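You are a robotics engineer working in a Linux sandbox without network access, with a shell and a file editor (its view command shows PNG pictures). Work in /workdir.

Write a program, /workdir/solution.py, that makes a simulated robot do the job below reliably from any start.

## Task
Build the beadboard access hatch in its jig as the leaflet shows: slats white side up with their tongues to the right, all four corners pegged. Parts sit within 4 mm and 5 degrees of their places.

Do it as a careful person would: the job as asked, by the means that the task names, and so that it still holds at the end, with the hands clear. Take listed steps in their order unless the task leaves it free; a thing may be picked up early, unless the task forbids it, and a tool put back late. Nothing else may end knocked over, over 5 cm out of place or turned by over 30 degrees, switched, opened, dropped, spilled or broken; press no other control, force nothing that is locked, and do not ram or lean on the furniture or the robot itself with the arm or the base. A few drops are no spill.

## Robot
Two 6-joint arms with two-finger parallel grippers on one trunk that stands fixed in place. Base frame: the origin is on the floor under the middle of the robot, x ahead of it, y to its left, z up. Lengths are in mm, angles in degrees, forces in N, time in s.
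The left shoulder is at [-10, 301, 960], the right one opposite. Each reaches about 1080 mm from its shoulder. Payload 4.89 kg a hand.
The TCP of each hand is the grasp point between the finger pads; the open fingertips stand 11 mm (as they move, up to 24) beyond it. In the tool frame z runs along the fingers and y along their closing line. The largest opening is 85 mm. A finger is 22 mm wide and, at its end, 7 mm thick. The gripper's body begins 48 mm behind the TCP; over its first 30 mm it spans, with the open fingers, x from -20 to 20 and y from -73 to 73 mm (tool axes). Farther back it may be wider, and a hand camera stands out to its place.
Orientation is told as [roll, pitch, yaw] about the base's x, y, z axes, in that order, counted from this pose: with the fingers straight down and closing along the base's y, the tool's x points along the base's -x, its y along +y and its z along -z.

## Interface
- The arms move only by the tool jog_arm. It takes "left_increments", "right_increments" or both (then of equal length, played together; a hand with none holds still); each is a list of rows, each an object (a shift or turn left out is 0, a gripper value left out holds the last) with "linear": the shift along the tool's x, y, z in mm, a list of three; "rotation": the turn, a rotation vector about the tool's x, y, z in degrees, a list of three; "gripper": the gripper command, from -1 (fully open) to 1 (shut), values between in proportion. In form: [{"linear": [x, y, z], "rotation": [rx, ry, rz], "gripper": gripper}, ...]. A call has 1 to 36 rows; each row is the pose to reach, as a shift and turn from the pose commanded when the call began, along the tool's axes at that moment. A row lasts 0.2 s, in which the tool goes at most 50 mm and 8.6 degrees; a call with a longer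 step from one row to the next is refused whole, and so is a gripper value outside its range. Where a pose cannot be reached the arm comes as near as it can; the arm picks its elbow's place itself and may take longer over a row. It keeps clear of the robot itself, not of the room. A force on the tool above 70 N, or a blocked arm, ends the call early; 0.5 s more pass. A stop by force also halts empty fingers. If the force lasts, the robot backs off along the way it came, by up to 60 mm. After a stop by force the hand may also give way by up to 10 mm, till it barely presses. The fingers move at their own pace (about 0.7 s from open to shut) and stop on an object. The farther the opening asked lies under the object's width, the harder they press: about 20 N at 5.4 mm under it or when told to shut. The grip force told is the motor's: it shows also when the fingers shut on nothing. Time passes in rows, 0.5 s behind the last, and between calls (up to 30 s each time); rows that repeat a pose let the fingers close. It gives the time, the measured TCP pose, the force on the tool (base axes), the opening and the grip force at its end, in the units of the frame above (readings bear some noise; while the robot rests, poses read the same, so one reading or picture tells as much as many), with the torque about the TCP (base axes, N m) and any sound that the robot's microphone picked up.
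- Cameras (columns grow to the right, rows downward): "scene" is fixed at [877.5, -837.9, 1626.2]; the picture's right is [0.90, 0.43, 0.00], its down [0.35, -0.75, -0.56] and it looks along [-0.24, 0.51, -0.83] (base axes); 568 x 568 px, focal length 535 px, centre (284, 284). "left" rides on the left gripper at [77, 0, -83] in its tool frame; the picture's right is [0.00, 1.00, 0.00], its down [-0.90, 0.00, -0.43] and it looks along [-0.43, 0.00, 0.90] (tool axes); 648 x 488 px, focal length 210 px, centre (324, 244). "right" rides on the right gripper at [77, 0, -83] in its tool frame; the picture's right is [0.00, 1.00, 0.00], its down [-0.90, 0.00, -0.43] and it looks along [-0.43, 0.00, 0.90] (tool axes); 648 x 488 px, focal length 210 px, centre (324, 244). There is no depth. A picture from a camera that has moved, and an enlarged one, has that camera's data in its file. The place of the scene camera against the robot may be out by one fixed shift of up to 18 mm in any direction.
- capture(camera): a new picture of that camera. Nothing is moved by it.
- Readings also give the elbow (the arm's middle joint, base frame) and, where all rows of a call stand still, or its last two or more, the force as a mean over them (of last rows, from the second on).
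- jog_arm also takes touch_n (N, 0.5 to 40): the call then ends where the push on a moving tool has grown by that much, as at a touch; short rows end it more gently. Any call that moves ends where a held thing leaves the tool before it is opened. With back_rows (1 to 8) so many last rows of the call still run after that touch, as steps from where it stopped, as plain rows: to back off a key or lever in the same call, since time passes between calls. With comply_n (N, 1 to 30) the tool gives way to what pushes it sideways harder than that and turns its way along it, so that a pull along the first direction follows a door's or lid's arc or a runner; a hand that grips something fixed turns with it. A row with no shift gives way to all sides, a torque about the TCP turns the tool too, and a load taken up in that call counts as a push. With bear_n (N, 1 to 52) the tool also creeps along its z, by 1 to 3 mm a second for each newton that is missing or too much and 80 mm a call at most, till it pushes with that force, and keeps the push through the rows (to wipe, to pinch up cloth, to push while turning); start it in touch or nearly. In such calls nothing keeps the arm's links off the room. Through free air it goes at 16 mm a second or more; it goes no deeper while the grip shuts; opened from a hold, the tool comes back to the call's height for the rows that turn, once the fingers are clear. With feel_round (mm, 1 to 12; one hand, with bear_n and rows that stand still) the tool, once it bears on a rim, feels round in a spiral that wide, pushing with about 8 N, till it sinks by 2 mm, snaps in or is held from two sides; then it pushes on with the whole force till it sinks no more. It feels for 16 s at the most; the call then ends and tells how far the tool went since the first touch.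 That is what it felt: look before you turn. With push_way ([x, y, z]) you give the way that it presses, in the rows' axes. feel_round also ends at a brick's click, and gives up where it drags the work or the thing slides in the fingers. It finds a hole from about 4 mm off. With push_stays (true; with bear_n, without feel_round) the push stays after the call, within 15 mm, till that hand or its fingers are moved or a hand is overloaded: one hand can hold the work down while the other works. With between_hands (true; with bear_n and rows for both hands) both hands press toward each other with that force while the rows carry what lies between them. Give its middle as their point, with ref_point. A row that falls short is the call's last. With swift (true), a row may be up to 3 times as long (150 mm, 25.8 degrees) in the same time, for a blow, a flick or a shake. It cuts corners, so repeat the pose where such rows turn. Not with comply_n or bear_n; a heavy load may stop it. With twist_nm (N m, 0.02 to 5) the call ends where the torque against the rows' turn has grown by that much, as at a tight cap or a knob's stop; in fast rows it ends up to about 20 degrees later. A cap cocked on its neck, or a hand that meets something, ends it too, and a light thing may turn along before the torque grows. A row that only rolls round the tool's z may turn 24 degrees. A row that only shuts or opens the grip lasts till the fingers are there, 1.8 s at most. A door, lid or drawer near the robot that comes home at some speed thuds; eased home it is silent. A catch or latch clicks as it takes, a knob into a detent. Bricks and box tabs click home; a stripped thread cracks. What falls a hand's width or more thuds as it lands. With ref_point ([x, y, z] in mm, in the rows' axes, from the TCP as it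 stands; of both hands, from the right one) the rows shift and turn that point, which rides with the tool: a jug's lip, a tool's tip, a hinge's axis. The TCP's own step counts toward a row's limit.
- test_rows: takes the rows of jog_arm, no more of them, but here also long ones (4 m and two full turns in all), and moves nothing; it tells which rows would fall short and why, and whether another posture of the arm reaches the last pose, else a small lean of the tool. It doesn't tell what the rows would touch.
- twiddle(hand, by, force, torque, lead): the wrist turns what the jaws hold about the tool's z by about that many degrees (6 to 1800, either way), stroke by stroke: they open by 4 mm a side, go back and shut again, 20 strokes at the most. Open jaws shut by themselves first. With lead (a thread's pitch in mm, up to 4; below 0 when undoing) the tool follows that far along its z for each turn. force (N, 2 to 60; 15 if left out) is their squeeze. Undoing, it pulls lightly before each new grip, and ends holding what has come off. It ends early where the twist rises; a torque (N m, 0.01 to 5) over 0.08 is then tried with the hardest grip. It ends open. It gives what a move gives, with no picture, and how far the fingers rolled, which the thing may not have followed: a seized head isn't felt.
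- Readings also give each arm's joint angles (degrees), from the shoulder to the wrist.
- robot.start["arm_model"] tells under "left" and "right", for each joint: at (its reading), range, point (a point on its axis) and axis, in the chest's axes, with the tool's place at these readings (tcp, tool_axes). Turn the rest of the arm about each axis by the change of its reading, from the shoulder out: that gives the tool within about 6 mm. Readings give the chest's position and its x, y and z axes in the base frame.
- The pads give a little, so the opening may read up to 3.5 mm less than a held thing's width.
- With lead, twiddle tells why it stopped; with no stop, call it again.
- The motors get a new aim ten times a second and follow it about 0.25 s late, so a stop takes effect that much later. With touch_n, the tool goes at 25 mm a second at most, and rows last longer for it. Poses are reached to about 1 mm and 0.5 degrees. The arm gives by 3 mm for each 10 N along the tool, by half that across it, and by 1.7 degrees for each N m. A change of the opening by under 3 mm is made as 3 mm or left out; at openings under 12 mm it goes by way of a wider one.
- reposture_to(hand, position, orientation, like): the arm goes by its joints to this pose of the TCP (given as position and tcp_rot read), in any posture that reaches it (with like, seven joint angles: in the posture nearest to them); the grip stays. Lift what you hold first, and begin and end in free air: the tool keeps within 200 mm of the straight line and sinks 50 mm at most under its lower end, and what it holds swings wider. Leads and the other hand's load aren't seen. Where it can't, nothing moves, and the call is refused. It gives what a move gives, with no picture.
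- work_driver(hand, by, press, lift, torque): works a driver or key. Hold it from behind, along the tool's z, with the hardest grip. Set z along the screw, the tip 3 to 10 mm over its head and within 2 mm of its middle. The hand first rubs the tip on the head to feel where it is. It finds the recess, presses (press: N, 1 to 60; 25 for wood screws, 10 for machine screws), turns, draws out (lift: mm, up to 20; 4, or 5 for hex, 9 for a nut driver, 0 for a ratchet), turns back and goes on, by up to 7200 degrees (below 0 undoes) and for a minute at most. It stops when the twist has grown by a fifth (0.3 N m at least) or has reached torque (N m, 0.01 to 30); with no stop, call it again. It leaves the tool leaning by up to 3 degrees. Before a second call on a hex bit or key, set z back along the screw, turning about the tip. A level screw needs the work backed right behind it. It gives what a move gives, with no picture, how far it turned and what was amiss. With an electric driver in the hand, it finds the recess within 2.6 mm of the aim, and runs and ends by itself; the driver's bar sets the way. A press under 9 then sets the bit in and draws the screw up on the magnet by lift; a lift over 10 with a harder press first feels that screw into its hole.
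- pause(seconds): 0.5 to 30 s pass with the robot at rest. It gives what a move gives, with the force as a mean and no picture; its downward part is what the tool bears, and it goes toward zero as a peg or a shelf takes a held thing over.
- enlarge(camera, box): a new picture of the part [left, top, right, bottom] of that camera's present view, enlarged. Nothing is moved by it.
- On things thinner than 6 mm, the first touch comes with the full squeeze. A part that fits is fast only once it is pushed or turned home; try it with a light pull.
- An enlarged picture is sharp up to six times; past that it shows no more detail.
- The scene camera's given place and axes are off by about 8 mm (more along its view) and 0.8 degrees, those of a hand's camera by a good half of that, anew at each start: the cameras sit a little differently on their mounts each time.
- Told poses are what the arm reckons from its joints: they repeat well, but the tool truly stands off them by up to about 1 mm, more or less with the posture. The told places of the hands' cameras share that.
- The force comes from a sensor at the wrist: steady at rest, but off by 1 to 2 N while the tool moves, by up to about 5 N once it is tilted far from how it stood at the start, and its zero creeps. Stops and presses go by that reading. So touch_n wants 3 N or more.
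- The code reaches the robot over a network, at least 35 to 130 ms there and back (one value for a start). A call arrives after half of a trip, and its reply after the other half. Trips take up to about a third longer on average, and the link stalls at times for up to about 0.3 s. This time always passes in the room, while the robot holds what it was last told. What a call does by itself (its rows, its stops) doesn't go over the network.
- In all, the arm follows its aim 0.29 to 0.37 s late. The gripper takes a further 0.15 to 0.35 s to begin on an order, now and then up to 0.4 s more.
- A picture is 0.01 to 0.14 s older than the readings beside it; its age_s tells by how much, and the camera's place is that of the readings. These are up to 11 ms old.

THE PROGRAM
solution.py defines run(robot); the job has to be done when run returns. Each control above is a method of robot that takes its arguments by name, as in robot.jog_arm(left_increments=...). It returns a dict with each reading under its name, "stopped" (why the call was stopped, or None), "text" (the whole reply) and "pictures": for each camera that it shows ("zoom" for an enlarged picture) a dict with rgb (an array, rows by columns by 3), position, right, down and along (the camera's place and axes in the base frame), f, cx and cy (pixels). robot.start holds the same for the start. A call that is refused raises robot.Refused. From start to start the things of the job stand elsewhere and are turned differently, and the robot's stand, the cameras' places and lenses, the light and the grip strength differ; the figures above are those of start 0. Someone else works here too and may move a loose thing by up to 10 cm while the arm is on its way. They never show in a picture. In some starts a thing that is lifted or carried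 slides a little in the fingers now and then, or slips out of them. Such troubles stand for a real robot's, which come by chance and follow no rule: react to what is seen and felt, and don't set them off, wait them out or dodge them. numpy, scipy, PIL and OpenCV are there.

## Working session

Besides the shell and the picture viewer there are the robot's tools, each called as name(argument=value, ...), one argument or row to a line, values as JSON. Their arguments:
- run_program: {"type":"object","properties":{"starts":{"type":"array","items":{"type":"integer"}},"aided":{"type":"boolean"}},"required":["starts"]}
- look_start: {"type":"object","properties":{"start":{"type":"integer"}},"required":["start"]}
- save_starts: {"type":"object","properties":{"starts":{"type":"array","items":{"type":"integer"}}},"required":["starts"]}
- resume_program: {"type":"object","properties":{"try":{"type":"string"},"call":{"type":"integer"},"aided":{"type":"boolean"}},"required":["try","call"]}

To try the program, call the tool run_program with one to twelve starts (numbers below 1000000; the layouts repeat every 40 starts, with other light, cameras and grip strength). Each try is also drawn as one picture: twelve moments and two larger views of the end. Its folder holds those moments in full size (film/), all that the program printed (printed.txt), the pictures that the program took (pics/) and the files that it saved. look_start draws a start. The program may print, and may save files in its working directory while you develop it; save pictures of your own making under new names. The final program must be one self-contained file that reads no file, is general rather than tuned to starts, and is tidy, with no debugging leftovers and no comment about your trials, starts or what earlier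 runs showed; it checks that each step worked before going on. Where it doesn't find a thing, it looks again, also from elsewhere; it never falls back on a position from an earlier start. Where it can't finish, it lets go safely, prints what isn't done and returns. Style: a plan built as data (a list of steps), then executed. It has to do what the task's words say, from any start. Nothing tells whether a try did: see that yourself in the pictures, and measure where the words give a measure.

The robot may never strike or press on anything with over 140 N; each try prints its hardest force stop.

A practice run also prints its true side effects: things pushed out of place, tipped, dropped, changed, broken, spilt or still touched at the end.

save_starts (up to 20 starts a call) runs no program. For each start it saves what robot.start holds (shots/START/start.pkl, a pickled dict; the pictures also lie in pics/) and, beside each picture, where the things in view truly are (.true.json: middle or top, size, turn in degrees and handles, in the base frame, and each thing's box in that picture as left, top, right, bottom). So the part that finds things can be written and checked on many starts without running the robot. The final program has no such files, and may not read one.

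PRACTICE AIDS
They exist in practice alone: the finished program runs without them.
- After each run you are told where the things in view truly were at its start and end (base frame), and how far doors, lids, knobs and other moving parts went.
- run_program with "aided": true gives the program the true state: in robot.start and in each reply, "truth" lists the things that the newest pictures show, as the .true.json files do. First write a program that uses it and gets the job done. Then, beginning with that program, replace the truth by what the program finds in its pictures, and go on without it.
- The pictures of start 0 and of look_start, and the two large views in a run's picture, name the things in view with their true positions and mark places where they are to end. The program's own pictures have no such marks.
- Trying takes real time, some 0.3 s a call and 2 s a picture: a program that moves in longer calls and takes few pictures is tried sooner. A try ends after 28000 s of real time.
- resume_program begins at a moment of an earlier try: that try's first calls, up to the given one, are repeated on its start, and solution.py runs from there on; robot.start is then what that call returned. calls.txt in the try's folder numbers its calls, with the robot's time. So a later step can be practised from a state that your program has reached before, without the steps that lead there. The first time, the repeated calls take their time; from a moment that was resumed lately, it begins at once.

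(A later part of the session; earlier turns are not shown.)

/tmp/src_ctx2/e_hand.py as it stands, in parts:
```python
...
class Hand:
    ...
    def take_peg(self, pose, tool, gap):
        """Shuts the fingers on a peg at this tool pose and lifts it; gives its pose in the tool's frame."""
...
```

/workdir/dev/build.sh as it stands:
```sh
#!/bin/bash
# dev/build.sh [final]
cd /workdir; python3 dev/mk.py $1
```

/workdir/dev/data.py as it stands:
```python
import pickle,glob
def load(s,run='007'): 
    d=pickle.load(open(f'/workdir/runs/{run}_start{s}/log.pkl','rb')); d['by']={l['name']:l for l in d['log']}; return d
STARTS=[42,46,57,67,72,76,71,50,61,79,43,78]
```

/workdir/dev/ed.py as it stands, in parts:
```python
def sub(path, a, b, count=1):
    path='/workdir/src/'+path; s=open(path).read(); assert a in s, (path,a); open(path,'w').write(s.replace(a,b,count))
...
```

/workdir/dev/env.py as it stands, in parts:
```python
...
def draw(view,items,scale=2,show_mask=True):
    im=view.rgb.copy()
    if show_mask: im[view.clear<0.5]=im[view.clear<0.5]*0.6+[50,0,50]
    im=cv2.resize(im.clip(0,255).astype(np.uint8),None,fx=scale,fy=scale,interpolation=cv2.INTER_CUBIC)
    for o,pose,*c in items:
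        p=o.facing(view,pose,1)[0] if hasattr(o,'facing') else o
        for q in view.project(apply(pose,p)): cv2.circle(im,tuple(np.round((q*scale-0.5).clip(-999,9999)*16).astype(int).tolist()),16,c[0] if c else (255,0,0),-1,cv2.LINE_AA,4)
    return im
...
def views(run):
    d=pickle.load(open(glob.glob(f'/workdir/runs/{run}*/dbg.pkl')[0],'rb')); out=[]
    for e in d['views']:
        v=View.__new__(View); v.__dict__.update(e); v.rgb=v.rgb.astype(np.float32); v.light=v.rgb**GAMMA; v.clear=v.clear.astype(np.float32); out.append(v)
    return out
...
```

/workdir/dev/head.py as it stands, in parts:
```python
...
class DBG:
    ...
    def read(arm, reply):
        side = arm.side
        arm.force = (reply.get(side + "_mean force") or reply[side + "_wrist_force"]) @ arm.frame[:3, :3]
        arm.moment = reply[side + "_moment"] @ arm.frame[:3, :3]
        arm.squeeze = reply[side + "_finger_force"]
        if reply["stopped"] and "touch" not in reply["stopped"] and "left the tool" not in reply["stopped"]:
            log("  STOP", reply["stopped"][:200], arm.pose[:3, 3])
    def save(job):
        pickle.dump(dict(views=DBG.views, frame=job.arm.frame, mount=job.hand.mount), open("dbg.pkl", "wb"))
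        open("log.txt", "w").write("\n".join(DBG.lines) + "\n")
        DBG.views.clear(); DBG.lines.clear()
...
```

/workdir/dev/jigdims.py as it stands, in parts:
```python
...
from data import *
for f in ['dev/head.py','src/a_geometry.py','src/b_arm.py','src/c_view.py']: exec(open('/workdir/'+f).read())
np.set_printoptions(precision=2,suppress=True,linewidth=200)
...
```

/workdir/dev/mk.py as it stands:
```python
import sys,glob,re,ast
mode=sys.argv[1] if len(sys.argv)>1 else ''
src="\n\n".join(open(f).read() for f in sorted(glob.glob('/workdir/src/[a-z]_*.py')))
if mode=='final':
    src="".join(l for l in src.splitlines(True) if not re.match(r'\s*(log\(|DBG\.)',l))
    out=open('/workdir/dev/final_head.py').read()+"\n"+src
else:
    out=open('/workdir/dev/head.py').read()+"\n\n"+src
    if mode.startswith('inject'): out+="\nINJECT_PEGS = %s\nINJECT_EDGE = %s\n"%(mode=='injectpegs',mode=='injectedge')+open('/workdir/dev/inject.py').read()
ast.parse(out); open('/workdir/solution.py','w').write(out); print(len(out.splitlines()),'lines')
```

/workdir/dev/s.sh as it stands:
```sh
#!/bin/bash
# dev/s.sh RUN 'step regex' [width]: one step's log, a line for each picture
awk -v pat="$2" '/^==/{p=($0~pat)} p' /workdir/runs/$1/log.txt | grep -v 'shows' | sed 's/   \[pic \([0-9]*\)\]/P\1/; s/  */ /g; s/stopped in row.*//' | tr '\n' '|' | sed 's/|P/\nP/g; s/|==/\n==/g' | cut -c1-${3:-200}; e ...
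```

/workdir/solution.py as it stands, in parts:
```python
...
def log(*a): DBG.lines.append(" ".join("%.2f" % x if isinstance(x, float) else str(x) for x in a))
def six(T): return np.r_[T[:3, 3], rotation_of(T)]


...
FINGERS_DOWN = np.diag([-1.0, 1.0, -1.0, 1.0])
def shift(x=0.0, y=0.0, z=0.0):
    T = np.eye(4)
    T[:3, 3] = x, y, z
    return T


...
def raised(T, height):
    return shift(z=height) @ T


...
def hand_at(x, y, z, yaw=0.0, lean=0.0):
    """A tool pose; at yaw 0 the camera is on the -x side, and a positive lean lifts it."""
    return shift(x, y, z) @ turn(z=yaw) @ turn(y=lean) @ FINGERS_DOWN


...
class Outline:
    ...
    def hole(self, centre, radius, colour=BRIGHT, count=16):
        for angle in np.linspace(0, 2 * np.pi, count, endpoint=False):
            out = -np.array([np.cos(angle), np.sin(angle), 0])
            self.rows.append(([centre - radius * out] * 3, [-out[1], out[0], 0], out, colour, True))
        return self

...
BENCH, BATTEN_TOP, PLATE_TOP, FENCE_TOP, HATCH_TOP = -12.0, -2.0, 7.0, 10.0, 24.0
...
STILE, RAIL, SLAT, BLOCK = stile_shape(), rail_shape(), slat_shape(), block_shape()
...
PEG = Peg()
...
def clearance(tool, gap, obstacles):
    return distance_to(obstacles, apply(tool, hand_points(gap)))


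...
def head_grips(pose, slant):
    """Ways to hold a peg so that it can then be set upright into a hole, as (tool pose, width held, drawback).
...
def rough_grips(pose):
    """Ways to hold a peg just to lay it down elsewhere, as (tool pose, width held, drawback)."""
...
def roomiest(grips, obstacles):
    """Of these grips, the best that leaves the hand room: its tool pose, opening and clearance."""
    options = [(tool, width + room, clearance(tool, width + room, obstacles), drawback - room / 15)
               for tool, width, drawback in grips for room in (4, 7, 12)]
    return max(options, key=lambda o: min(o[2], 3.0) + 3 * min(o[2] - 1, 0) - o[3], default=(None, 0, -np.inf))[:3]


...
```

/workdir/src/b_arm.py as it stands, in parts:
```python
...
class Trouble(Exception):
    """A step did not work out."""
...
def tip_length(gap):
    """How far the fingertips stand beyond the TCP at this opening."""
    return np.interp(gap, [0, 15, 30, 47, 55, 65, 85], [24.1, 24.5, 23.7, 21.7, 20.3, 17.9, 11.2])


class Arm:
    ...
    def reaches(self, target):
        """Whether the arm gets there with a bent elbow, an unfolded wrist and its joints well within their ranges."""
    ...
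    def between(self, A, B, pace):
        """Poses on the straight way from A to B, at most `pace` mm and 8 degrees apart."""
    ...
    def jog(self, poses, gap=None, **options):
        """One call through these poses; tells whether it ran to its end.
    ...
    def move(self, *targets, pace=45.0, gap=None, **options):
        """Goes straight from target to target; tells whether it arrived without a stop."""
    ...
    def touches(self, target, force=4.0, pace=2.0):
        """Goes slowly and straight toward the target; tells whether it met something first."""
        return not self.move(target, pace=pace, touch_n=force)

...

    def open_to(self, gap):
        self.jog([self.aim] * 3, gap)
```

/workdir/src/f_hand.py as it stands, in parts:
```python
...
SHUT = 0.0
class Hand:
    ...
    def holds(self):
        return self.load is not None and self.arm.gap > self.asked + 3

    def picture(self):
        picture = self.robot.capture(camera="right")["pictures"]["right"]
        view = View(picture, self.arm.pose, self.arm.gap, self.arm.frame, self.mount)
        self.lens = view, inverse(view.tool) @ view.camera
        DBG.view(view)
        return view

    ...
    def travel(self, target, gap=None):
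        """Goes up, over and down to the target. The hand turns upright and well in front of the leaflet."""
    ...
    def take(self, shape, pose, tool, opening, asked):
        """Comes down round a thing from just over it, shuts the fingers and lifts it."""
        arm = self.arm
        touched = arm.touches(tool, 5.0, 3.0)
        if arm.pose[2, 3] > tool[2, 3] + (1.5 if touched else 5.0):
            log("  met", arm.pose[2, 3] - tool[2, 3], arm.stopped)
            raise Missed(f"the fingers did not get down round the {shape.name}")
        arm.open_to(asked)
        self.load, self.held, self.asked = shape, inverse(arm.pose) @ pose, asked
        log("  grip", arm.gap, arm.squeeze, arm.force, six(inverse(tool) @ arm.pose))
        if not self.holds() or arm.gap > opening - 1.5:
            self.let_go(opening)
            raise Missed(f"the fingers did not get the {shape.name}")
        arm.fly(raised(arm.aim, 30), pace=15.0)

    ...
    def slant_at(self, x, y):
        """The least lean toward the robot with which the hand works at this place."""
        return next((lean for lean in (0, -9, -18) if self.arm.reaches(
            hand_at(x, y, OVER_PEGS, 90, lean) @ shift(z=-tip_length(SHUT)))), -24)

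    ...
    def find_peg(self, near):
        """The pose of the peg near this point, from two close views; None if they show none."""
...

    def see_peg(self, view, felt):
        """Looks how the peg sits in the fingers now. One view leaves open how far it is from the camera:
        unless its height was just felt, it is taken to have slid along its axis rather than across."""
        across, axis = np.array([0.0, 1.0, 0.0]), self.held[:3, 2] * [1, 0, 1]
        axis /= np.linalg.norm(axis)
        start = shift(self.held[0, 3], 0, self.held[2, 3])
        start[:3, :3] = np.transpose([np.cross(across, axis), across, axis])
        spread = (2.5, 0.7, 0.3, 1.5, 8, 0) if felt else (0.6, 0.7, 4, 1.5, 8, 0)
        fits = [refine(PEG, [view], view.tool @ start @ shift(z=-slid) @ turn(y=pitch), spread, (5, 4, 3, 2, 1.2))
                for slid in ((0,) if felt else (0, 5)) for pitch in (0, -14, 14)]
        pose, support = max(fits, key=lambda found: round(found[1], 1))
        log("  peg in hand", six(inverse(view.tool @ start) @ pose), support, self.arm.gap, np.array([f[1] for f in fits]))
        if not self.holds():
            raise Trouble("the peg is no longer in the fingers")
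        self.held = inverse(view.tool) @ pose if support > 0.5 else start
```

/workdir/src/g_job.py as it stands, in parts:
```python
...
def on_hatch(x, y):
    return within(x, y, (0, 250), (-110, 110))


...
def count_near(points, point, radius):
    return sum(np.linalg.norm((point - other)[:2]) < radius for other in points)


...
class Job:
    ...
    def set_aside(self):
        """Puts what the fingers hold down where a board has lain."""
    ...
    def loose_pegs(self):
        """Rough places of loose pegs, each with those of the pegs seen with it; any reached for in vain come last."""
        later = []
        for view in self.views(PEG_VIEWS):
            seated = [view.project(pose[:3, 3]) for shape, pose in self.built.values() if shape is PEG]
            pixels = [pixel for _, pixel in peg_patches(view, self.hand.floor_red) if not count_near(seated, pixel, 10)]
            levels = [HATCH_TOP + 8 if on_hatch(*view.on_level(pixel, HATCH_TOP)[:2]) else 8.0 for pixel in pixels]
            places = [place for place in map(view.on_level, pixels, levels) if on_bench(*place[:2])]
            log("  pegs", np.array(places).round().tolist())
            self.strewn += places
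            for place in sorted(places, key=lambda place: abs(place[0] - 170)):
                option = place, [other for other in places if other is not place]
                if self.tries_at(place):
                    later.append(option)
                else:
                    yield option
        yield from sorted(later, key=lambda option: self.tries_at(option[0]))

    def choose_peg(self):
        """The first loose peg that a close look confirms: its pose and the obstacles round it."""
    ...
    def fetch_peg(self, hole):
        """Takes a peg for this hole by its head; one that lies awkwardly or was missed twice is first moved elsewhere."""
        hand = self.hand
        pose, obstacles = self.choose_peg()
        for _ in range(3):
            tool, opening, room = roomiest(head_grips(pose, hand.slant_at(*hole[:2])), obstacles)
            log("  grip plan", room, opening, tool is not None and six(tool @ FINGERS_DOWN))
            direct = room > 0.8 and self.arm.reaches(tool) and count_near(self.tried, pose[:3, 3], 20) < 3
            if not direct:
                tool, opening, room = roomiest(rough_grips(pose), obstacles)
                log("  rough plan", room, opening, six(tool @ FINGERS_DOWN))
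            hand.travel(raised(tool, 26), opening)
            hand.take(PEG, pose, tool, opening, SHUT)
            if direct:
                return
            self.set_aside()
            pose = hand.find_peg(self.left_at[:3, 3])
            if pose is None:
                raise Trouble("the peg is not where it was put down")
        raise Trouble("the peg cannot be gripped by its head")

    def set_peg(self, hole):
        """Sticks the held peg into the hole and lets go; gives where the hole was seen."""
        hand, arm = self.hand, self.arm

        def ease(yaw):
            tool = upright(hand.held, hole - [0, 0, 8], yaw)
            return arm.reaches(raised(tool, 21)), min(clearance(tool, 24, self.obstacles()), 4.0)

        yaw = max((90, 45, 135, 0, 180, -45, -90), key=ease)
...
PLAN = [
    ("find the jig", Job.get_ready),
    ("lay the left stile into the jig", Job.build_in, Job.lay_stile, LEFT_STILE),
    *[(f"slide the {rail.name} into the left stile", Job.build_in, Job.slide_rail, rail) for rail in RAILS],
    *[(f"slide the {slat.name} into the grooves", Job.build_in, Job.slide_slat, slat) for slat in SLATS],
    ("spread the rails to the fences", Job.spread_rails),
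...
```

run_program(
  starts=[2,9,17,10,14,32],
  aided=true,
)

```text
start 2: the program ran to its end; ended at 905 s after 446 calls; force stops 0; side effects: none; picture: runs/027_start2/film.png
truly, at the start (base frame, mm): grooved stile middle [407.0, -55.0, 752.0], turned 42.0 degrees; tenoned rail middle [565.0, 37.0, 752.0], turned -44.0 degrees; grooved stile middle [481.0, -14.0, 752.0], turned 45.0 degrees; tenoned rail middle [590.0, 136.0, 752.0], turned 143.0 degrees; beadboard slat middle [783.0, -458.0, 751.0], turned 38.0 degrees; button peg middle [595.0, -247.0, 762.0], turned -45.0 degrees; beadboard slat middle [931.0, -447.0, 755.0], turned 45.0 degrees; button peg middle [634.0, -255.0, 757.0], turned 71.0 degrees; beadboard slat middle [986.0, -393.0, 755.0], turned 45.0 degrees; button peg middle [537.0, -253.0, 757.0], turned 14.0 degrees; beadboard slat middle [1077.0, -303.0, 751.0], turned 44.0 degrees; button peg middle [583.0, -297.0, 757.0], turned -33.0 degrees; leaflet middle [865.0, 75.0, 873.0], turned -45.0 degrees
truly, at the end (base frame, mm): grooved stile middle [684.0, -90.0, 764.0], turned -45.0 degrees; tenoned rail middle [819.0, -100.0, 764.0], turned 135.0 degrees; grooved stile middle [829.0, -234.0, 764.0], turned 135.0 degrees; tenoned rail middle [695.0, -224.0, 764.0], turned -45.0 degrees; beadboard slat middle [711.0, -117.0, 764.0], turned -45.0 degrees; button peg middle [758.0, -292.0, 770.0], turned 80.0 degrees; beadboard slat middle [740.0, -147.0, 764.0], turned -45.0 degrees; button peg middle [756.0, -32.0, 770.0], turned 90.0 degrees; beadboard slat middle [771.0, -177.0, 764.0], turned -45.0 degrees; button peg middle [626.0, -161.0, 770.0], turned 9.0 degrees; beadboard slat middle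 [801.0, -206.0, 764.0], turned -45.0 degrees; button peg middle [887.0, -163.0, 770.0], turned 13.0 degrees; leaflet middle [865.0, 75.0, 873.0], turned -45.0 degrees
Trouble with 'slide the near rail into the left stile': the hand was stopped on its way: stopped in row 4 (right hand): the held thing left the tool; the commanded pose is now the measured one
Trouble with 'peg the far left corner': injected drop
Trouble with 'peg the far right corner': injected drop
Trouble with 'peg the near left corner': injected drop
Trouble with 'peg the near right corner': injected drop

start 9: the program ran to its end; ended at 898 s after 430 calls; force stops 0; side effects: none; picture: runs/027_start9/film.png
truly, at the start (base frame, mm): grooved stile middle [345.0, -7.0, 752.0], turned 49.0 degrees; tenoned rail middle [557.0, 32.0, 752.0], turned -49.0 degrees; grooved stile middle [475.0, 6.0, 752.0], turned 42.0 degrees; tenoned rail middle [589.0, 152.0, 752.0], turned -58.0 degrees; beadboard slat middle [877.0, -502.0, 755.0], turned 45.0 degrees; button peg middle [585.0, -179.0, 757.0], turned -65.0 degrees; beadboard slat middle [931.0, -447.0, 755.0], turned 45.0 degrees; button peg middle [637.0, -233.0, 757.0], turned 30.0 degrees; beadboard slat middle [986.0, -393.0, 755.0], turned 45.0 degrees; button peg middle [738.0, -434.0, 757.0], turned -89.0 degrees; beadboard slat middle [1040.0, -338.0, 755.0], turned 45.0 degrees; button peg middle [684.0, -370.0, 757.0], turned -67.0 degrees; leaflet middle [905.0, 103.0, 873.0], turned -38.0 degrees
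truly, at the end (base frame, mm): grooved stile middle [684.0, -90.0, 764.0], turned -45.0 degrees; tenoned rail middle [695.0, -225.0, 764.0], turned -45.0 degrees; grooved stile middle [829.0, -235.0, 764.0], turned 135.0 degrees; tenoned rail middle [818.0, -100.0, 764.0], turned 135.0 degrees; beadboard slat middle [711.0, -117.0, 764.0], turned -45.0 degrees; button peg middle [758.0, -294.0, 770.0], turned -34.0 degrees; beadboard slat middle [741.0, -147.0, 764.0], turned -45.0 degrees; button peg middle [887.0, -163.0, 770.0], turned 80.0 degrees; beadboard slat middle [771.0, -177.0, 764.0], turned -45.0 degrees; button peg middle [626.0, -162.0, 770.0], turned -64.0 degrees; beadboard slat middle [801.0, -206.0, 764.0], turned -45.0 degrees; button peg middle [755.0, -32.0, 770.0], turned -168.0 degrees; leaflet middle [905.0, 103.0, 873.0], turned -38.0 degrees
Trouble with 'slide the far rail into the left stile': the rail is not where it was seen
Trouble with 'peg the far left corner': injected drop
Trouble with 'peg the far right corner': injected drop
Trouble with 'peg the near left corner': injected drop
Trouble with 'peg the near right corner': injected drop

start 17: the program ran to its end; ended at 886 s after 462 calls; force stops 0; side effects: none; picture: runs/027_start17/film.png
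truly, at the start (base frame, mm): grooved stile middle [462.0, 38.0, 752.0], turned 49.0 degrees; tenoned rail middle [557.0, 150.0, 752.0], turned -46.0 degrees; grooved stile middle [499.0, 117.0, 752.0], turned 44.0 degrees; tenoned rail middle [648.0, 226.0, 752.0], turned -32.0 degrees; beadboard slat middle [912.0, -396.0, 755.0], turned 45.0 degrees; button peg middle [631.0, -141.0, 762.0], turned -45.0 degrees; beadboard slat middle [967.0, -341.0, 755.0], turned 45.0 degrees; button peg middle [660.0, -123.0, 746.0], turned 13.0 degrees; beadboard slat middle [1021.0, -287.0, 755.0], turned 45.0 degrees; button peg middle [747.0, -223.0, 757.0], turned -89.0 degrees; beadboard slat middle [1076.0, -233.0, 755.0], turned 45.0 degrees; button peg middle [849.0, -249.0, 757.0], turned -93.0 degrees
truly, at the end (base frame, mm): grooved stile middle [720.0, 16.0, 764.0], turned -45.0 degrees; tenoned rail middle [730.0, -119.0, 764.0], turned -45.0 degrees; grooved stile middle [865.0, -128.0, 764.0], turned 135.0 degrees; tenoned rail middle [854.0, 6.0, 764.0], turned 135.0 degrees; beadboard slat middle [746.0, -12.0, 764.0], turned -45.0 degrees; button peg middle [922.0, -57.0, 770.0], turned -46.0 degrees; beadboard slat middle [775.0, -42.0, 764.0], turned -45.0 degrees; button peg middle [968.0, 50.0, 756.0], turned 124.0 degrees; beadboard slat middle [805.0, -71.0, 764.0], turned -45.0 degrees; button peg middle [793.0, 88.0, 782.0], turned -17.0 degrees; beadboard slat middle [836.0, -100.0, 764.0], turned -45.0 degrees; button peg middle [796.0, 68.0, 782.0], turned 177.0 degrees
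Trouble with 'peg the far left corner': injected drop
Trouble with 'peg the far right corner': injected drop
Trouble with 'peg the near left corner': no loose peg was found
Trouble with 'peg the near left corner': no loose peg was found
Trouble with 'peg the near left corner': no loose peg was found
Trouble with 'peg the near left corner': no loose peg was found
Trouble with 'peg the near left corner': no loose peg was found
Trouble with 'peg the near left corner': no loose peg was found
Trouble with 'peg the near left corner': no loose peg was found
Trouble with 'peg the near left corner': no loose peg was found
Not done: peg the near left corner; peg the near right corner; look the hatch over

start 10: the program ran to its end; ended at 1032 s after 535 calls; force stops 1, the hardest at 127 N; side effects: bp peg1 on the floor; picture: runs/027_start10/film.png
truly, at the start (base frame, mm): grooved stile middle [511.0, -21.0, 752.0], turned 35.0 degrees; tenoned rail middle [572.0, 159.0, 752.0], turned -42.0 degrees; grooved stile middle [502.0, 115.0, 752.0], turned 46.0 degrees; tenoned rail middle [670.0, 180.0, 752.0], turned -48.0 degrees; beadboard slat middle [912.0, -396.0, 755.0], turned 45.0 degrees; button peg middle [631.0, -141.0, 762.0], turned -45.0 degrees; beadboard slat middle [967.0, -341.0, 755.0], turned 45.0 degrees; button peg middle [733.0, -249.0, 757.0], turned -85.0 degrees; beadboard slat middle [1021.0, -287.0, 755.0], turned 45.0 degrees; button peg middle [670.0, -248.0, 757.0], turned 152.0 degrees; beadboard slat middle [1076.0, -232.0, 755.0], turned 45.0 degrees; button peg middle [792.0, -289.0, 757.0], turned 120.0 degrees; leaflet middle [884.0, 201.0, 873.0], turned -47.0 degrees
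truly, at the end (base frame, mm): grooved stile middle [719.0, 16.0, 764.0], turned -45.0 degrees; tenoned rail middle [729.0, -118.0, 764.0], turned -45.0 degrees; grooved stile middle [864.0, -129.0, 764.0], turned 135.0 degrees; tenoned rail middle [854.0, 6.0, 764.0], turned 135.0 degrees; beadboard slat middle [746.0, -11.0, 764.0], turned -45.0 degrees; button peg middle [924.0, -505.0, 6.0], turned 28.0 degrees; beadboard slat middle [776.0, -41.0, 764.0], turned -45.0 degrees; button peg middle [922.0, -57.0, 770.0], turned -104.0 degrees; beadboard slat middle [806.0, -70.0, 764.0], turned -45.0 degrees; button peg middle [790.0, 74.0, 770.0], turned 171.0 degrees; beadboard slat middle [836.0, -100.0, 764.0], turned -45.0 degrees; button peg middle [661.0, -56.0, 770.0], turned 118.0 degrees; leaflet middle [884.0, 201.0, 873.0], turned -47.0 degrees
Trouble with 'lay the left stile into the jig': the stile is not where it was seen
Trouble with 'peg the far left corner': injected drop
Trouble with 'peg the far right corner': injected drop
Trouble with 'peg the near left corner': injected drop
Trouble with 'peg the near right corner': injected drop
Trouble with 'peg the near right corner': the fingers did not get the peg
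Trouble with 'peg the near right corner': the peg is not where it was put down
Trouble with 'peg the near right corner': no loose peg was found
Trouble with 'peg the near right corner': no loose peg was found
Trouble with 'peg the near right corner': no loose peg was found
Trouble with 'peg the near right corner': no loose peg was found
Trouble with 'peg the near right corner': no loose peg was found
Not done: peg the near right corner; look the hatch over

start 14: the program ran to its end; ended at 872 s after 447 calls; force stops 0; side effects: none; picture: runs/027_start14/film.png
truly, at the start (base frame, mm): grooved stile middle [496.0, -125.0, 752.0], turned 41.0 degrees; tenoned rail middle [542.0, 41.0, 752.0], turned -45.0 degrees; grooved stile middle [510.0, -32.0, 752.0], turned 48.0 degrees; tenoned rail middle [619.0, 79.0, 752.0], turned -39.0 degrees; beadboard slat middle [811.0, -490.0, 751.0], turned 45.0 degrees; button peg middle [631.0, -283.0, 762.0], turned -45.0 degrees; beadboard slat middle [967.0, -483.0, 755.0], turned 45.0 degrees; button peg middle [645.0, -349.0, 757.0], turned -157.0 degrees; beadboard slat middle [1021.0, -428.0, 755.0], turned 45.0 degrees; button peg middle [741.0, -365.0, 757.0], turned 142.0 degrees; beadboard slat middle [1076.0, -374.0, 755.0], turned 45.0 degrees; button peg middle [694.0, -290.0, 757.0], turned 136.0 degrees; leaflet middle [918.0, 42.0, 873.0], turned -39.0 degrees
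truly, at the end (base frame, mm): grooved stile middle [719.0, -125.0, 764.0], turned -45.0 degrees; tenoned rail middle [730.0, -259.0, 764.0], turned -45.0 degrees; grooved stile middle [865.0, -269.0, 764.0], turned 135.0 degrees; tenoned rail middle [854.0, -135.0, 764.0], turned 135.0 degrees; beadboard slat middle [746.0, -152.0, 764.0], turned -45.0 degrees; button peg middle [661.0, -197.0, 770.0], turned -56.0 degrees; beadboard slat middle [776.0, -182.0, 764.0], turned -45.0 degrees; button peg middle [791.0, -67.0, 770.0], turned -158.0 degrees; beadboard slat middle [807.0, -212.0, 764.0], turned -45.0 degrees; button peg middle [794.0, -327.0, 770.0], turned -29.0 degrees; beadboard slat middle [836.0, -242.0, 764.0], turned -45.0 degrees; button peg middle [923.0, -198.0, 770.0], turned -80.0 degrees; leaflet middle [918.0, 42.0, 873.0], turned -39.0 degrees
Trouble with 'peg the far left corner': injected drop
Trouble with 'peg the far left corner': the fingers did not get down round the peg
Trouble with 'peg the far right corner': injected drop
Trouble with 'peg the near left corner': injected drop
Trouble with 'peg the near right corner': injected drop

start 32: the program ran to its end; ended at 1045 s after 515 calls; force stops 0; side effects: none; picture: runs/027_start32/film.png
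truly, at the start (base frame, mm): grooved stile middle [370.0, -27.0, 752.0], turned 37.0 degrees; tenoned rail middle [538.0, 60.0, 752.0], turned 125.0 degrees; grooved stile middle [486.0, -34.0, 752.0], turned 44.0 degrees; tenoned rail middle [563.0, 160.0, 752.0], turned 136.0 degrees; beadboard slat middle [877.0, -502.0, 755.0], turned 45.0 degrees; button peg middle [595.0, -247.0, 762.0], turned -45.0 degrees; beadboard slat middle [931.0, -447.0, 755.0], turned 45.0 degrees; button peg middle [615.0, -218.0, 757.0], turned 109.0 degrees; beadboard slat middle [986.0, -393.0, 755.0], turned 45.0 degrees; button peg middle [710.0, -334.0, 756.0], turned 172.0 degrees; beadboard slat middle [1040.0, -338.0, 755.0], turned 45.0 degrees; button peg middle [537.0, -232.0, 757.0], turned 41.0 degrees; leaflet middle [856.0, 116.0, 873.0], turned -51.0 degrees
truly, at the end (base frame, mm): grooved stile middle [684.0, -90.0, 764.0], turned -45.0 degrees; tenoned rail middle [694.0, -224.0, 764.0], turned -45.0 degrees; grooved stile middle [829.0, -235.0, 764.0], turned 135.0 degrees; tenoned rail middle [818.0, -100.0, 764.0], turned 135.0 degrees; beadboard slat middle [711.0, -116.0, 764.0], turned -45.0 degrees; button peg middle [757.0, -293.0, 770.0], turned 98.0 degrees; beadboard slat middle [741.0, -146.0, 764.0], turned -45.0 degrees; button peg middle [755.0, -32.0, 770.0], turned 105.0 degrees; beadboard slat middle [771.0, -176.0, 764.0], turned -45.0 degrees; button peg middle [626.0, -161.0, 770.0], turned 82.0 degrees; beadboard slat middle [801.0, -206.0, 764.0], turned -45.0 degrees; button peg middle [887.0, -164.0, 770.0], turned -68.0 degrees; leaflet middle [856.0, 116.0, 873.0], turned -51.0 degrees
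Trouble with 'slide the first slat into the grooves': the hand was stopped on its way: stopped in row 5 (right hand): the held thing left the tool; the commanded pose is now the measured one
Trouble with 'peg the far left corner': injected drop
Trouble with 'peg the far left corner': the fingers did not get the peg
Trouble with 'peg the far right corner': injected drop
Trouble with 'peg the near left corner': injected drop
Trouble with 'peg the near right corner': injected drop
Trouble with 'peg the near right corner': the hand was stopped on its way: stopped in row 4 (right hand): the held thing left the tool; the commanded pose is now the measured one
```

```bash
cd /workdir; dev/build.sh final; F='s/| grip \([0-9.]*\) [0-9.]* \[[^]]*\] \[[^]]*\]/| g\1/; s/| peg in hand.*| sunk/| sunk/'; dev/s.sh 027_start17 'peg the' 400 | grep -v '^P[0-9]*$' | sed "$F" | head -24; echo; dev/s.sh 027_start10 'peg the near right' 500 | grep -v '^P[0-9]*$' | head -14; grep -h STOP runs/027_*/log.txt | cut -c1-260 | sort | uniq -c | sort -rn | head -5
```

```text
1785 lines
== peg the far left corner
P57| pegs [[64.0, -172.0, 8.0], [210.0, -148.0, 8.0], [85.0, -145.0, 8.0], [302.0, -94.0, 8.0]]
P59| peg read [ 209.6 -151.04 15.51] axis [ 0.01 -0.07 1. ] overlap 0.87| grip plan 4.25 27 [ 209.6 -151.04 31.01 0. 0. 75. ]| g14.70| INJECTED drop at [31.77 92.9 67. -0. -0. 14.98]| TROUBLE injected drop [ 31.56 94.21 108.52] 0.00
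P60| pegs [[306.0, -96.0, 8.0], [28.0, 93.0, 32.0]]
P62| peg read [300.13 -97.28 14.92] axis [ 0.04 -0.05 1. ] overlap 0.82| grip plan 6.56 27 [300.13 -97.28 30.42 0. 0. 90. ]| g14.70
P63| sunk [ 0.48 -0.56 -10.32] 14.20 [-0.71 -0.28 1.4 ] True| STOP | pressed 10.00 0.22 [-0.71 -0.56 1.8 ] True
P64| heads [-2.1 6.04]
== peg the far right corner
P65| pegs [[64.0, -172.0, 8.0], [85.0, -146.0, 8.0]]
P67| peg read [ 85.1 -144.75 -4.99] axis [ 0.82 -0.56 0.14] overlap 0.91| grip plan -4.35 22 [ 94.43 -151.18 14.26 14.46 46.5 -32.49]| rough plan 5.08 45.22 [ 78.2 -144.75 14.98 0. 0. 90. ]| g14.30| STOP | put down [-274.79 -80.01 -0.61] -5.79
P69| peg read [-283.28 -84.39 -2.83] axis [-0.37 -0.92 0.12] overlap 0.88| grip plan 3.31 27 [-288.28 -96.69 14.24 52.24 35.17 -102.53]| g14.70| INJECTED drop at [217.84 91. 67. -0. 0. 87.1 ]| TROUBLE injected drop [217. 76.41 108.12] 0.00
P70| pegs []
P71| pegs [[64.0, -172.0, 8.0]]
P73| peg read [ 69.8 -173.03 20.11] axis [ 0.04 -0.14 0.99] overlap 0.85| grip plan 5.13 27 [ 69.8 -175.45 35.42 7.07 -7.07 89.8 ]| g14.70
P74| sunk [ -0.28 0.35 -15.33] 15.53 [-0.21 -0.21 0.7 ] False| STOP | pressed 10.00 -1.04 [ 0.35 -0.07 1.5 ] True
P75| heads [-1.16 1.78]
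== peg the near left corner
P76| pegs []
P77| pegs [[463.0, 62.0, 8.0], [376.0, 69.0, 8.0]]
P82| pegs []
P83| pegs []
P84| pegs []| TROUBLE no loose peg was found [-180.25 -59.71 221.22] 85.10
P85| pegs []
P86| pegs [[463.0, 58.0, 8.0]]

== peg the near right corner
P86| pegs [[22.0, -109.0, 8.0]]
P88| peg read [ 32.71 -112.49 38.88] axis [0.03 0.6 0.8 ] overlap 0.74| grip plan 3.80 27 [ 33.3 -99.87 56.26 -27.35 28.67 84.18]| grip 14.90 37.90 [1.61 0.85 0.73] [0.29 0.2 0.51 0.07 0. 0.18]| INJECTED drop at [ 32.89 -111.99 69.17 -26.33 31.66 91.34]| TROUBLE injected drop [106.86 -97.17 117.12] 0.00
P89| pegs [[95.0, -144.0, 8.0]]
P91| peg read [ 99.09 -140.37 -2.16] axis [0.79 0.58 0.19] overlap 0.84| grip plan -6.15 19 [ 105.74 -135.51 17.54 -12.29 37.68 34.69]| rough plan 3.60 44.77 [ 92.4 -144.37 16.84 0. 0. 90. ]| grip 0.00 27.70 [ 0.76 0.71 12.53] [-1.43 -0.97 -9.57 0.2 -0.8 -0.09]| TROUBLE the fingers did not get the peg [ 92.72 -144.84 41.92] 44.90
P92| pegs [[94.0, -145.0, 8.0]]
P93| pegs [[86.0, -141.0, 8.0]]
P94| pegs [[102.0, -145.0, 8.0]]
P95| pegs [[93.0, -140.0, 8.0]]
P96| pegs [[79.0, -140.0, 8.0]]
P98| peg read [ 94.01 -137.88 -2.59] axis [0.67 0.73 0.12] overlap 0.82| grip plan -7.43 27 [ 100.22 -131.05 16.64 -17.47 39.5 45.52]| rough plan 2.88 40.42 [ 89.22 -141.88 16.41 0. 0. 90. ]| STOP | grip 7.60 0.10 [-0.61 -0.92 5.5 ] [-2.75 2.39 -1.51 -0.4 -1. 0.31]| put down [-272.01 -81.59 -1.27] -7.19
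P100| TROUBLE the peg is not where it was put down [-271.17 -80.51 66.52] 60.40
P101| pegs []
P102| pegs []
      1   STOP stopped in row 9 (right hand): the force on the tool changed by as much as was asked; the commanded pose now lies on the row's line, as far along as the tool got [238.68  -0.19  30.62]
      1   STOP stopped in row 9 (right hand): the force on the tool changed by as much as was asked; the commanded pose now lies on the row's line, as far along as the tool got [23.24  0.24 40.02]
      1   STOP stopped in row 9 (right hand): the force on the tool changed by as much as was asked; the commanded pose now lies on the row's line, as far along as the tool got [22.63  0.28 39.5 ]
      1   STOP stopped in row 9 (right hand): the force on the tool changed by as much as was asked; the commanded pose now lies on the row's line, as far along as the tool got [157.67  -0.73  34.73]
      1   STOP stopped in row 9 (right hand): the force on the tool changed by as much as was asked; the commanded pose now lies on the row's line, as far along as the tool got [152.5   -1.38  38.67]
```

```bash
cd /workdir; sed -i 's/"touch" not in reply\["stopped"\]/"as was asked" not in reply["stopped"]/' dev/head.py; grep -h STOP runs/027_*/log.txt | grep -v 'as was asked' | cut -c1-300; grep -A3 'rough plan 2.88' runs/027_start10/log.txt | cut -c1-300; cd dev; python3 - <<'EOF'
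from env import *
V=views('027_start17'); W=views('027_start10')
ims=[draw(V[k],[],1) for k in (64,70,79)]+[cv2.resize(draw(W[k],[],1),(648,488)) for k in (90,91,98)]
ims=[cv2.resize(i,(540,407)) for i in ims]
save(ims,3)
EOF
```

```text
  STOP stopped in row 1 (right hand): the force on the tool passed its limit at 127 N (the readings are from after the stop); the commanded pose is now the measured one [  86.83 -139.13   17.92]
  rough plan 2.88 40.42 [  89.22 -141.88   16.41    0.      0.     90.  ]
  STOP stopped in row 1 (right hand): the force on the tool passed its limit at 127 N (the readings are from after the stop); the commanded pose is now the measured one [  86.83 -139.13   17.92]
  grip 7.60 0.10 [-0.61 -0.92  5.5 ] [-2.75  2.39 -1.51 -0.4  -1.    0.31]
  put down [-272.01  -81.59   -1.27] -7.19
```

View /tmp/m.png

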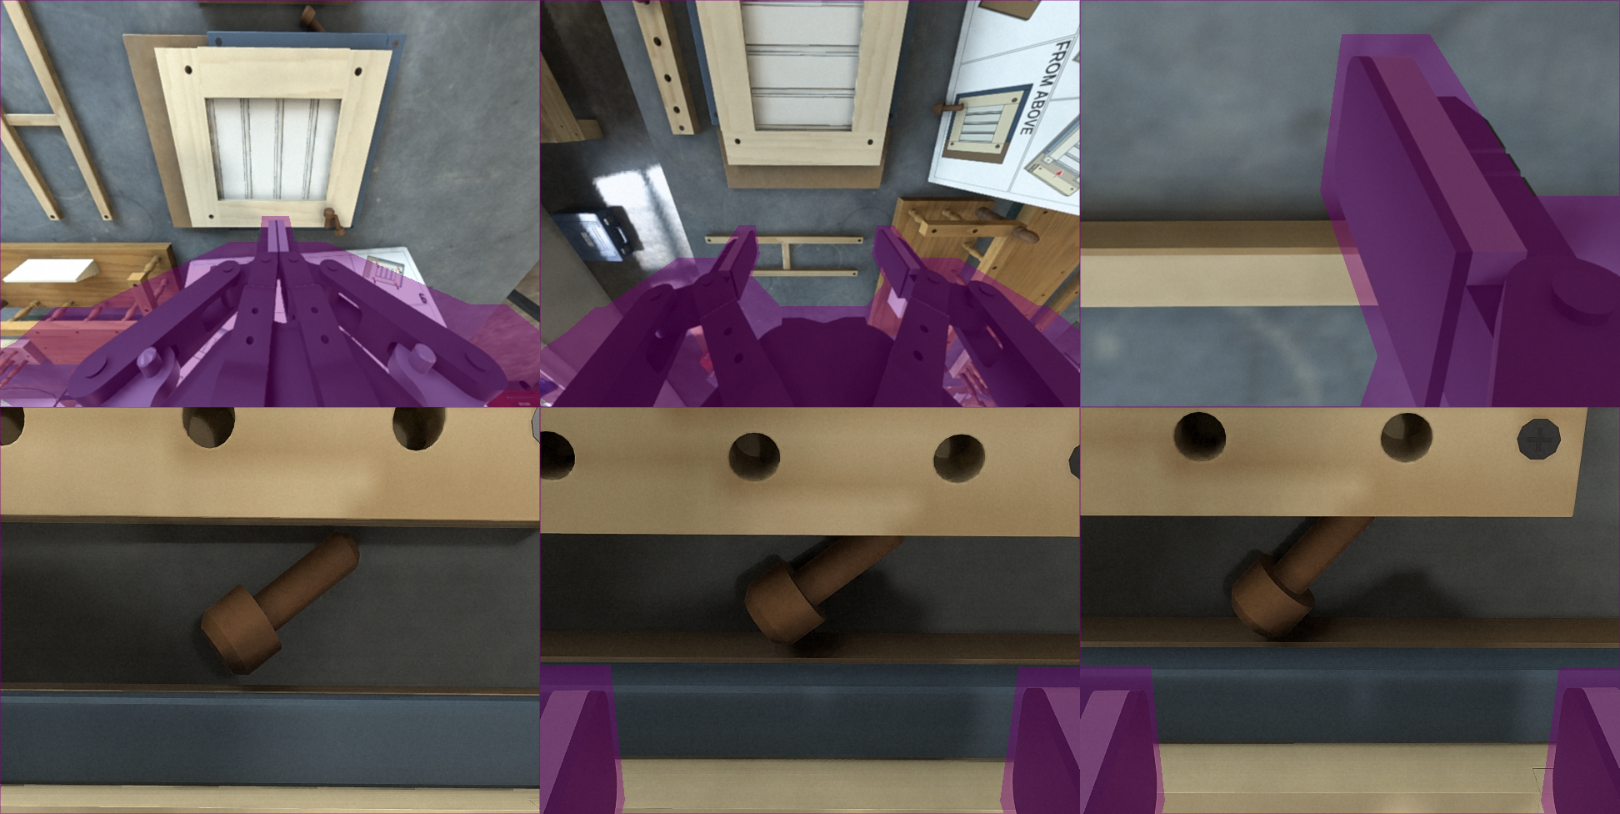

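```bash
cd /workdir; cat > dev/e_tmp.py <<'EOF'
from ed import *
sub('b_arm.py', '''    def open_to(self, gap):
        self.jog([self.aim] * 3, gap)''', '''    def open_to(self, gap):
        return self.jog([self.aim] * 3, gap)''')
sub('f_hand.py', '''        arm.open_to(asked)
        self.load, self.held, self.asked''', '''        shut = arm.open_to(asked)
        self.load, self.held, self.asked''')
sub('f_hand.py', "if not self.holds() or arm.gap > opening - 1.5:", "if not shut or not self.holds() or arm.gap > opening - 1.5:")
sub('f_hand.py', '''    def see_peg(''', '''    def straighten(self, pose, obstacles):
        """Draws a peg that lies aslant in a slot along by its head, so that it lines up with the slot and a grip
        cannot wedge it there. Tells whether the fingers had room for that."""
        arm, (x, y, z), (along, across, _) = self.arm, pose[:3, 3], np.sign(pose[:3, 2])
        for aside in (4, 2, 0, -2, -4):
            way = [hand_at(x + along * step, y + across * aside, z - 3 + tip_length(SHUT)) for step in (-42, -16, 10)]
            if min(clearance(tool, SHUT, obstacles) for tool in way) > 1.2:
                self.travel(raised(way[0], 35), SHUT)
                if not arm.touches(way[0], 4.0, 3.0):
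                    arm.touches(way[-1], 5.0)
                log("  straightened", aside, (arm.pose - way[-1])[:3, 3], arm.force)
                arm.move(raised(arm.aim, 35))
                return True
        return False

    def see_peg(''')
sub('g_job.py', "key=lambda place: abs(place[0] - 170)):", "key=lambda place: (not on_hatch(*place[:2]), abs(place[0] - 170))):")
between('g_job.py', '''        pose, obstacles = self.choose_peg()
''', '    def set_peg(', '''        pose, obstacles = self.choose_peg()
        for _ in range(4):
            tool, opening, room = roomiest(head_grips(pose, hand.slant_at(*hole[:2])), obstacles)
            log("  grip plan", room, opening, tool is not None and six(tool @ FINGERS_DOWN))
            if room > 0.8 and self.arm.reaches(tool) and count_near(self.tried, pose[:3, 3], 20) < 3:
                return hand.take_peg(pose, tool, opening)
            tool, opening, _ = roomiest(rough_grips(pose), obstacles)
            log("  rough plan", _, opening, six(tool @ FINGERS_DOWN))
            aslant = 0.35 < abs(tool[:3, 1] @ pose[:3, 2]) < 0.92
            if aslant and hand.straighten(pose, obstacles):
                near = pose[:3, 3] + [12 * np.sign(pose[0, 2]), 0, 0]
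            else:
                hand.take_peg(pose, tool, opening)
                self.set_aside()
                near = self.left_at[:3, 3]
            pose = hand.find_peg(near)
            if pose is None:
                raise Trouble("the peg is not where it was moved to")
        raise Trouble("the peg cannot be gripped by its head")

''')
sub('f_hand.py', '''    def straighten(''', '''    def take_peg(self, pose, tool, opening):
        self.travel(raised(tool, 26), opening)
        self.take(PEG, pose, tool, opening, SHUT)

    def straighten(''')
EOF
cd dev; python3 e_tmp.py; cd ..; dev/build.sh final; python3 dev/lint.py; dev/build.sh; cat >> solution.py <<'EOF'


def only_pegs(job):
    job.vacated = [(STILE, shift(-180, -90, BENCH))]
    job.strewn = []
    for near, others in job.loose_pegs():
        pose = job.hand.find_peg(near)
        if pose is not None and pose[2, 2] < 0.5:
            break
    job.loose_pegs = lambda: iter([(near, others)])
    job.fetch_peg(np.array([32, 91.5, 24.0]))
    job.hand.picture()


PLAN[1:] = [("peg the test", only_pegs)]
EOF
```

```text
1805 lines
unused in anywhere {'y'}
unused def run
unused in facing {'reach'}
longest line 129 over 130: 0
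1859 lines
```

run_program(
  starts=[17,27,57,67],
  aided=true,
)

```text
start 17: the program ran to its end; ended at 128 s after 109 calls; force stops 0; side effects: none; picture: runs/028_start17/film.png
truly, at the start (base frame, mm): grooved stile middle [462.0, 38.0, 752.0], turned 49.0 degrees; tenoned rail middle [557.0, 150.0, 752.0], turned -46.0 degrees; grooved stile middle [499.0, 117.0, 752.0], turned 44.0 degrees; tenoned rail middle [648.0, 226.0, 752.0], turned -32.0 degrees; beadboard slat middle [912.0, -396.0, 755.0], turned 45.0 degrees; button peg middle [631.0, -141.0, 762.0], turned -45.0 degrees; beadboard slat middle [967.0, -341.0, 755.0], turned 45.0 degrees; button peg middle [660.0, -123.0, 746.0], turned 13.0 degrees; beadboard slat middle [1021.0, -287.0, 755.0], turned 45.0 degrees; button peg middle [747.0, -223.0, 757.0], turned -89.0 degrees; beadboard slat middle [1076.0, -233.0, 755.0], turned 45.0 degrees; button peg middle [849.0, -249.0, 757.0], turned -93.0 degrees
truly, at the end (base frame, mm): grooved stile middle [462.0, 38.0, 752.0], turned 49.0 degrees; tenoned rail middle [557.0, 150.0, 752.0], turned -46.0 degrees; grooved stile middle [499.0, 117.0, 752.0], turned 44.0 degrees; tenoned rail middle [648.0, 226.0, 752.0], turned -32.0 degrees; beadboard slat middle [912.0, -396.0, 755.0], turned 45.0 degrees; button peg middle [631.0, -141.0, 762.0], turned -45.0 degrees; beadboard slat middle [967.0, -341.0, 755.0], turned 45.0 degrees; button peg middle [651.0, -118.0, 746.0], turned 166.0 degrees; beadboard slat middle [1021.0, -287.0, 755.0], turned 45.0 degrees; button peg middle [747.0, -223.0, 757.0], turned -89.0 degrees; beadboard slat middle [1076.0, -233.0, 755.0], turned 45.0 degrees; button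 peg middle [849.0, -249.0, 757.0], turned -93.0 degrees; leaflet middle [956.0, 190.0, 873.0], turned -40.0 degrees
Trouble with 'peg the test': the hand was stopped on its way: stopped in row 4 (right hand): the held thing left the tool; the commanded pose is now the measured one
Trouble with 'peg the test': no loose peg was found
Trouble with 'peg the test': no loose peg was found
Trouble with 'peg the test': no loose peg was found
Trouble with 'peg the test': no loose peg was found
Trouble with 'peg the test': no loose peg was found
Trouble with 'peg the test': no loose peg was found
Trouble with 'peg the test': no loose peg was found
Not done: peg the test

start 27: the program ran to its end; ended at 566 s after 317 calls; force stops 0; side effects: none; picture: runs/028_start27/film.png
truly, at the start (base frame, mm): grooved stile middle [448.0, 65.0, 752.0], turned 41.0 degrees; tenoned rail middle [557.0, 158.0, 752.0], turned 143.0 degrees; grooved stile middle [516.0, 92.0, 752.0], turned 45.0 degrees; tenoned rail middle [679.0, 239.0, 752.0], turned 125.0 degrees; beadboard slat middle [912.0, -396.0, 755.0], turned 45.0 degrees; button peg middle [592.0, -77.0, 757.0], turned -84.0 degrees; beadboard slat middle [967.0, -341.0, 755.0], turned 45.0 degrees; button peg middle [726.0, -189.0, 746.0], turned -179.0 degrees; beadboard slat middle [1021.0, -287.0, 755.0], turned 45.0 degrees; button peg middle [726.0, -254.0, 757.0], turned -29.0 degrees; beadboard slat middle [1076.0, -232.0, 755.0], turned 45.0 degrees; button peg middle [849.0, -248.0, 757.0], turned 154.0 degrees; leaflet middle [940.0, 221.0, 873.0], turned -48.0 degrees
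truly, at the end (base frame, mm): grooved stile middle [448.0, 65.0, 752.0], turned 41.0 degrees; tenoned rail middle [557.0, 158.0, 752.0], turned 143.0 degrees; grooved stile middle [516.0, 92.0, 752.0], turned 45.0 degrees; tenoned rail middle [679.0, 239.0, 752.0], turned 125.0 degrees; beadboard slat middle [912.0, -396.0, 755.0], turned 45.0 degrees; button peg middle [592.0, -77.0, 757.0], turned -84.0 degrees; beadboard slat middle [967.0, -341.0, 755.0], turned 45.0 degrees; button peg middle [726.0, -189.0, 746.0], turned -179.0 degrees; beadboard slat middle [1021.0, -287.0, 755.0], turned 45.0 degrees; button peg middle [726.0, -254.0, 757.0], turned -29.0 degrees; beadboard slat middle [1076.0, -232.0, 755.0], turned 45.0 degrees; button peg middle [849.0, -248.0, 757.0], turned 154.0 degrees
Trouble with 'peg the test': the peg cannot be gripped by its head
Trouble with 'peg the test': the peg cannot be gripped by its head
Trouble with 'peg the test': the peg cannot be gripped by its head
Trouble with 'peg the test': the peg cannot be gripped by its head
Trouble with 'peg the test': the peg cannot be gripped by its head
Trouble with 'peg the test': the peg cannot be gripped by its head
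Trouble with 'peg the test': the peg cannot be gripped by its head
Trouble with 'peg the test': the peg cannot be gripped by its head
Not done: peg the test

start 57: the program ran to its end; ended at 578 s after 321 calls; force stops 0; side effects: none; picture: runs/028_start57/film.png
truly, at the start (base frame, mm): grooved stile middle [462.0, 38.0, 752.0], turned 49.0 degrees; tenoned rail middle [557.0, 150.0, 752.0], turned -46.0 degrees; grooved stile middle [499.0, 117.0, 752.0], turned 44.0 degrees; tenoned rail middle [648.0, 226.0, 752.0], turned -32.0 degrees; beadboard slat middle [912.0, -396.0, 755.0], turned 45.0 degrees; button peg middle [631.0, -141.0, 762.0], turned -45.0 degrees; beadboard slat middle [967.0, -341.0, 755.0], turned 45.0 degrees; button peg middle [661.0, -123.0, 746.0], turned 13.0 degrees; beadboard slat middle [1021.0, -287.0, 755.0], turned 45.0 degrees; button peg middle [747.0, -223.0, 757.0], turned -89.0 degrees; beadboard slat middle [1076.0, -232.0, 755.0], turned 45.0 degrees; button peg middle [849.0, -248.0, 757.0], turned -93.0 degrees; leaflet middle [956.0, 190.0, 873.0], turned -40.0 degrees
truly, at the end (base frame, mm): grooved stile middle [462.0, 38.0, 752.0], turned 49.0 degrees; tenoned rail middle [557.0, 150.0, 752.0], turned -46.0 degrees; grooved stile middle [499.0, 117.0, 752.0], turned 44.0 degrees; tenoned rail middle [648.0, 226.0, 752.0], turned -32.0 degrees; beadboard slat middle [912.0, -396.0, 755.0], turned 45.0 degrees; button peg middle [631.0, -141.0, 762.0], turned -45.0 degrees; beadboard slat middle [967.0, -341.0, 755.0], turned 45.0 degrees; button peg middle [661.0, -123.0, 746.0], turned 13.0 degrees; beadboard slat middle [1021.0, -287.0, 755.0], turned 45.0 degrees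; button peg middle [747.0, -223.0, 757.0], turned -89.0 degrees; beadboard slat middle [1076.0, -232.0, 755.0], turned 45.0 degrees; button peg middle [849.0, -248.0, 757.0], turned -93.0 degrees; leaflet middle [956.0, 190.0, 873.0], turned -40.0 degrees
Trouble with 'peg the test': the peg cannot be gripped by its head
Trouble with 'peg the test': the peg cannot be gripped by its head
Trouble with 'peg the test': the peg cannot be gripped by its head
Trouble with 'peg the test': the peg cannot be gripped by its head
Trouble with 'peg the test': the peg cannot be gripped by its head
Trouble with 'peg the test': the peg cannot be gripped by its head
Trouble with 'peg the test': the peg cannot be gripped by its head
Trouble with 'peg the test': the peg cannot be gripped by its head
Not done: peg the test

start 67: the program ran to its end; ended at 586 s after 317 calls; force stops 0; side effects: none; picture: runs/028_start67/film.png
truly, at the start (base frame, mm): grooved stile middle [448.0, 65.0, 752.0], turned 41.0 degrees; tenoned rail middle [557.0, 158.0, 752.0], turned 143.0 degrees; grooved stile middle [516.0, 92.0, 752.0], turned 45.0 degrees; tenoned rail middle [679.0, 239.0, 752.0], turned 125.0 degrees; beadboard slat middle [912.0, -396.0, 755.0], turned 45.0 degrees; button peg middle [592.0, -77.0, 757.0], turned -84.0 degrees; beadboard slat middle [967.0, -341.0, 755.0], turned 45.0 degrees; button peg middle [726.0, -189.0, 746.0], turned -179.0 degrees; beadboard slat middle [1021.0, -287.0, 755.0], turned 45.0 degrees; button peg middle [726.0, -254.0, 757.0], turned -29.0 degrees; beadboard slat middle [1076.0, -232.0, 755.0], turned 45.0 degrees; button peg middle [849.0, -248.0, 757.0], turned 154.0 degrees; leaflet middle [940.0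, 221.0, 873.0], turned -48.0 degrees
truly, at the end (base frame, mm): grooved stile middle [448.0, 65.0, 752.0], turned 41.0 degrees; tenoned rail middle [557.0, 158.0, 752.0], turned 143.0 degrees; grooved stile middle [516.0, 92.0, 752.0], turned 45.0 degrees; tenoned rail middle [679.0, 239.0, 752.0], turned 125.0 degrees; beadboard slat middle [912.0, -396.0, 755.0], turned 45.0 degrees; button peg middle [592.0, -77.0, 757.0], turned -84.0 degrees; beadboard slat middle [967.0, -341.0, 755.0], turned 45.0 degrees; button peg middle [726.0, -189.0, 746.0], turned -179.0 degrees; beadboard slat middle [1021.0, -287.0, 755.0], turned 45.0 degrees; button peg middle [726.0, -254.0, 757.0], turned -29.0 degrees; beadboard slat middle [1076.0, -232.0, 755.0], turned 45.0 degrees; button peg middle [849.0, -248.0, 757.0], turned 154.0 degrees
Trouble with 'peg the test': the peg cannot be gripped by its head
Trouble with 'peg the test': the peg cannot be gripped by its head
Trouble with 'peg the test': the peg cannot be gripped by its head
Trouble with 'peg the test': the peg cannot be gripped by its head
Trouble with 'peg the test': the peg cannot be gripped by its head
Trouble with 'peg the test': the peg cannot be gripped by its head
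Trouble with 'peg the test': the peg cannot be gripped by its head
Trouble with 'peg the test': the peg cannot be gripped by its head
Not done: peg the test
```

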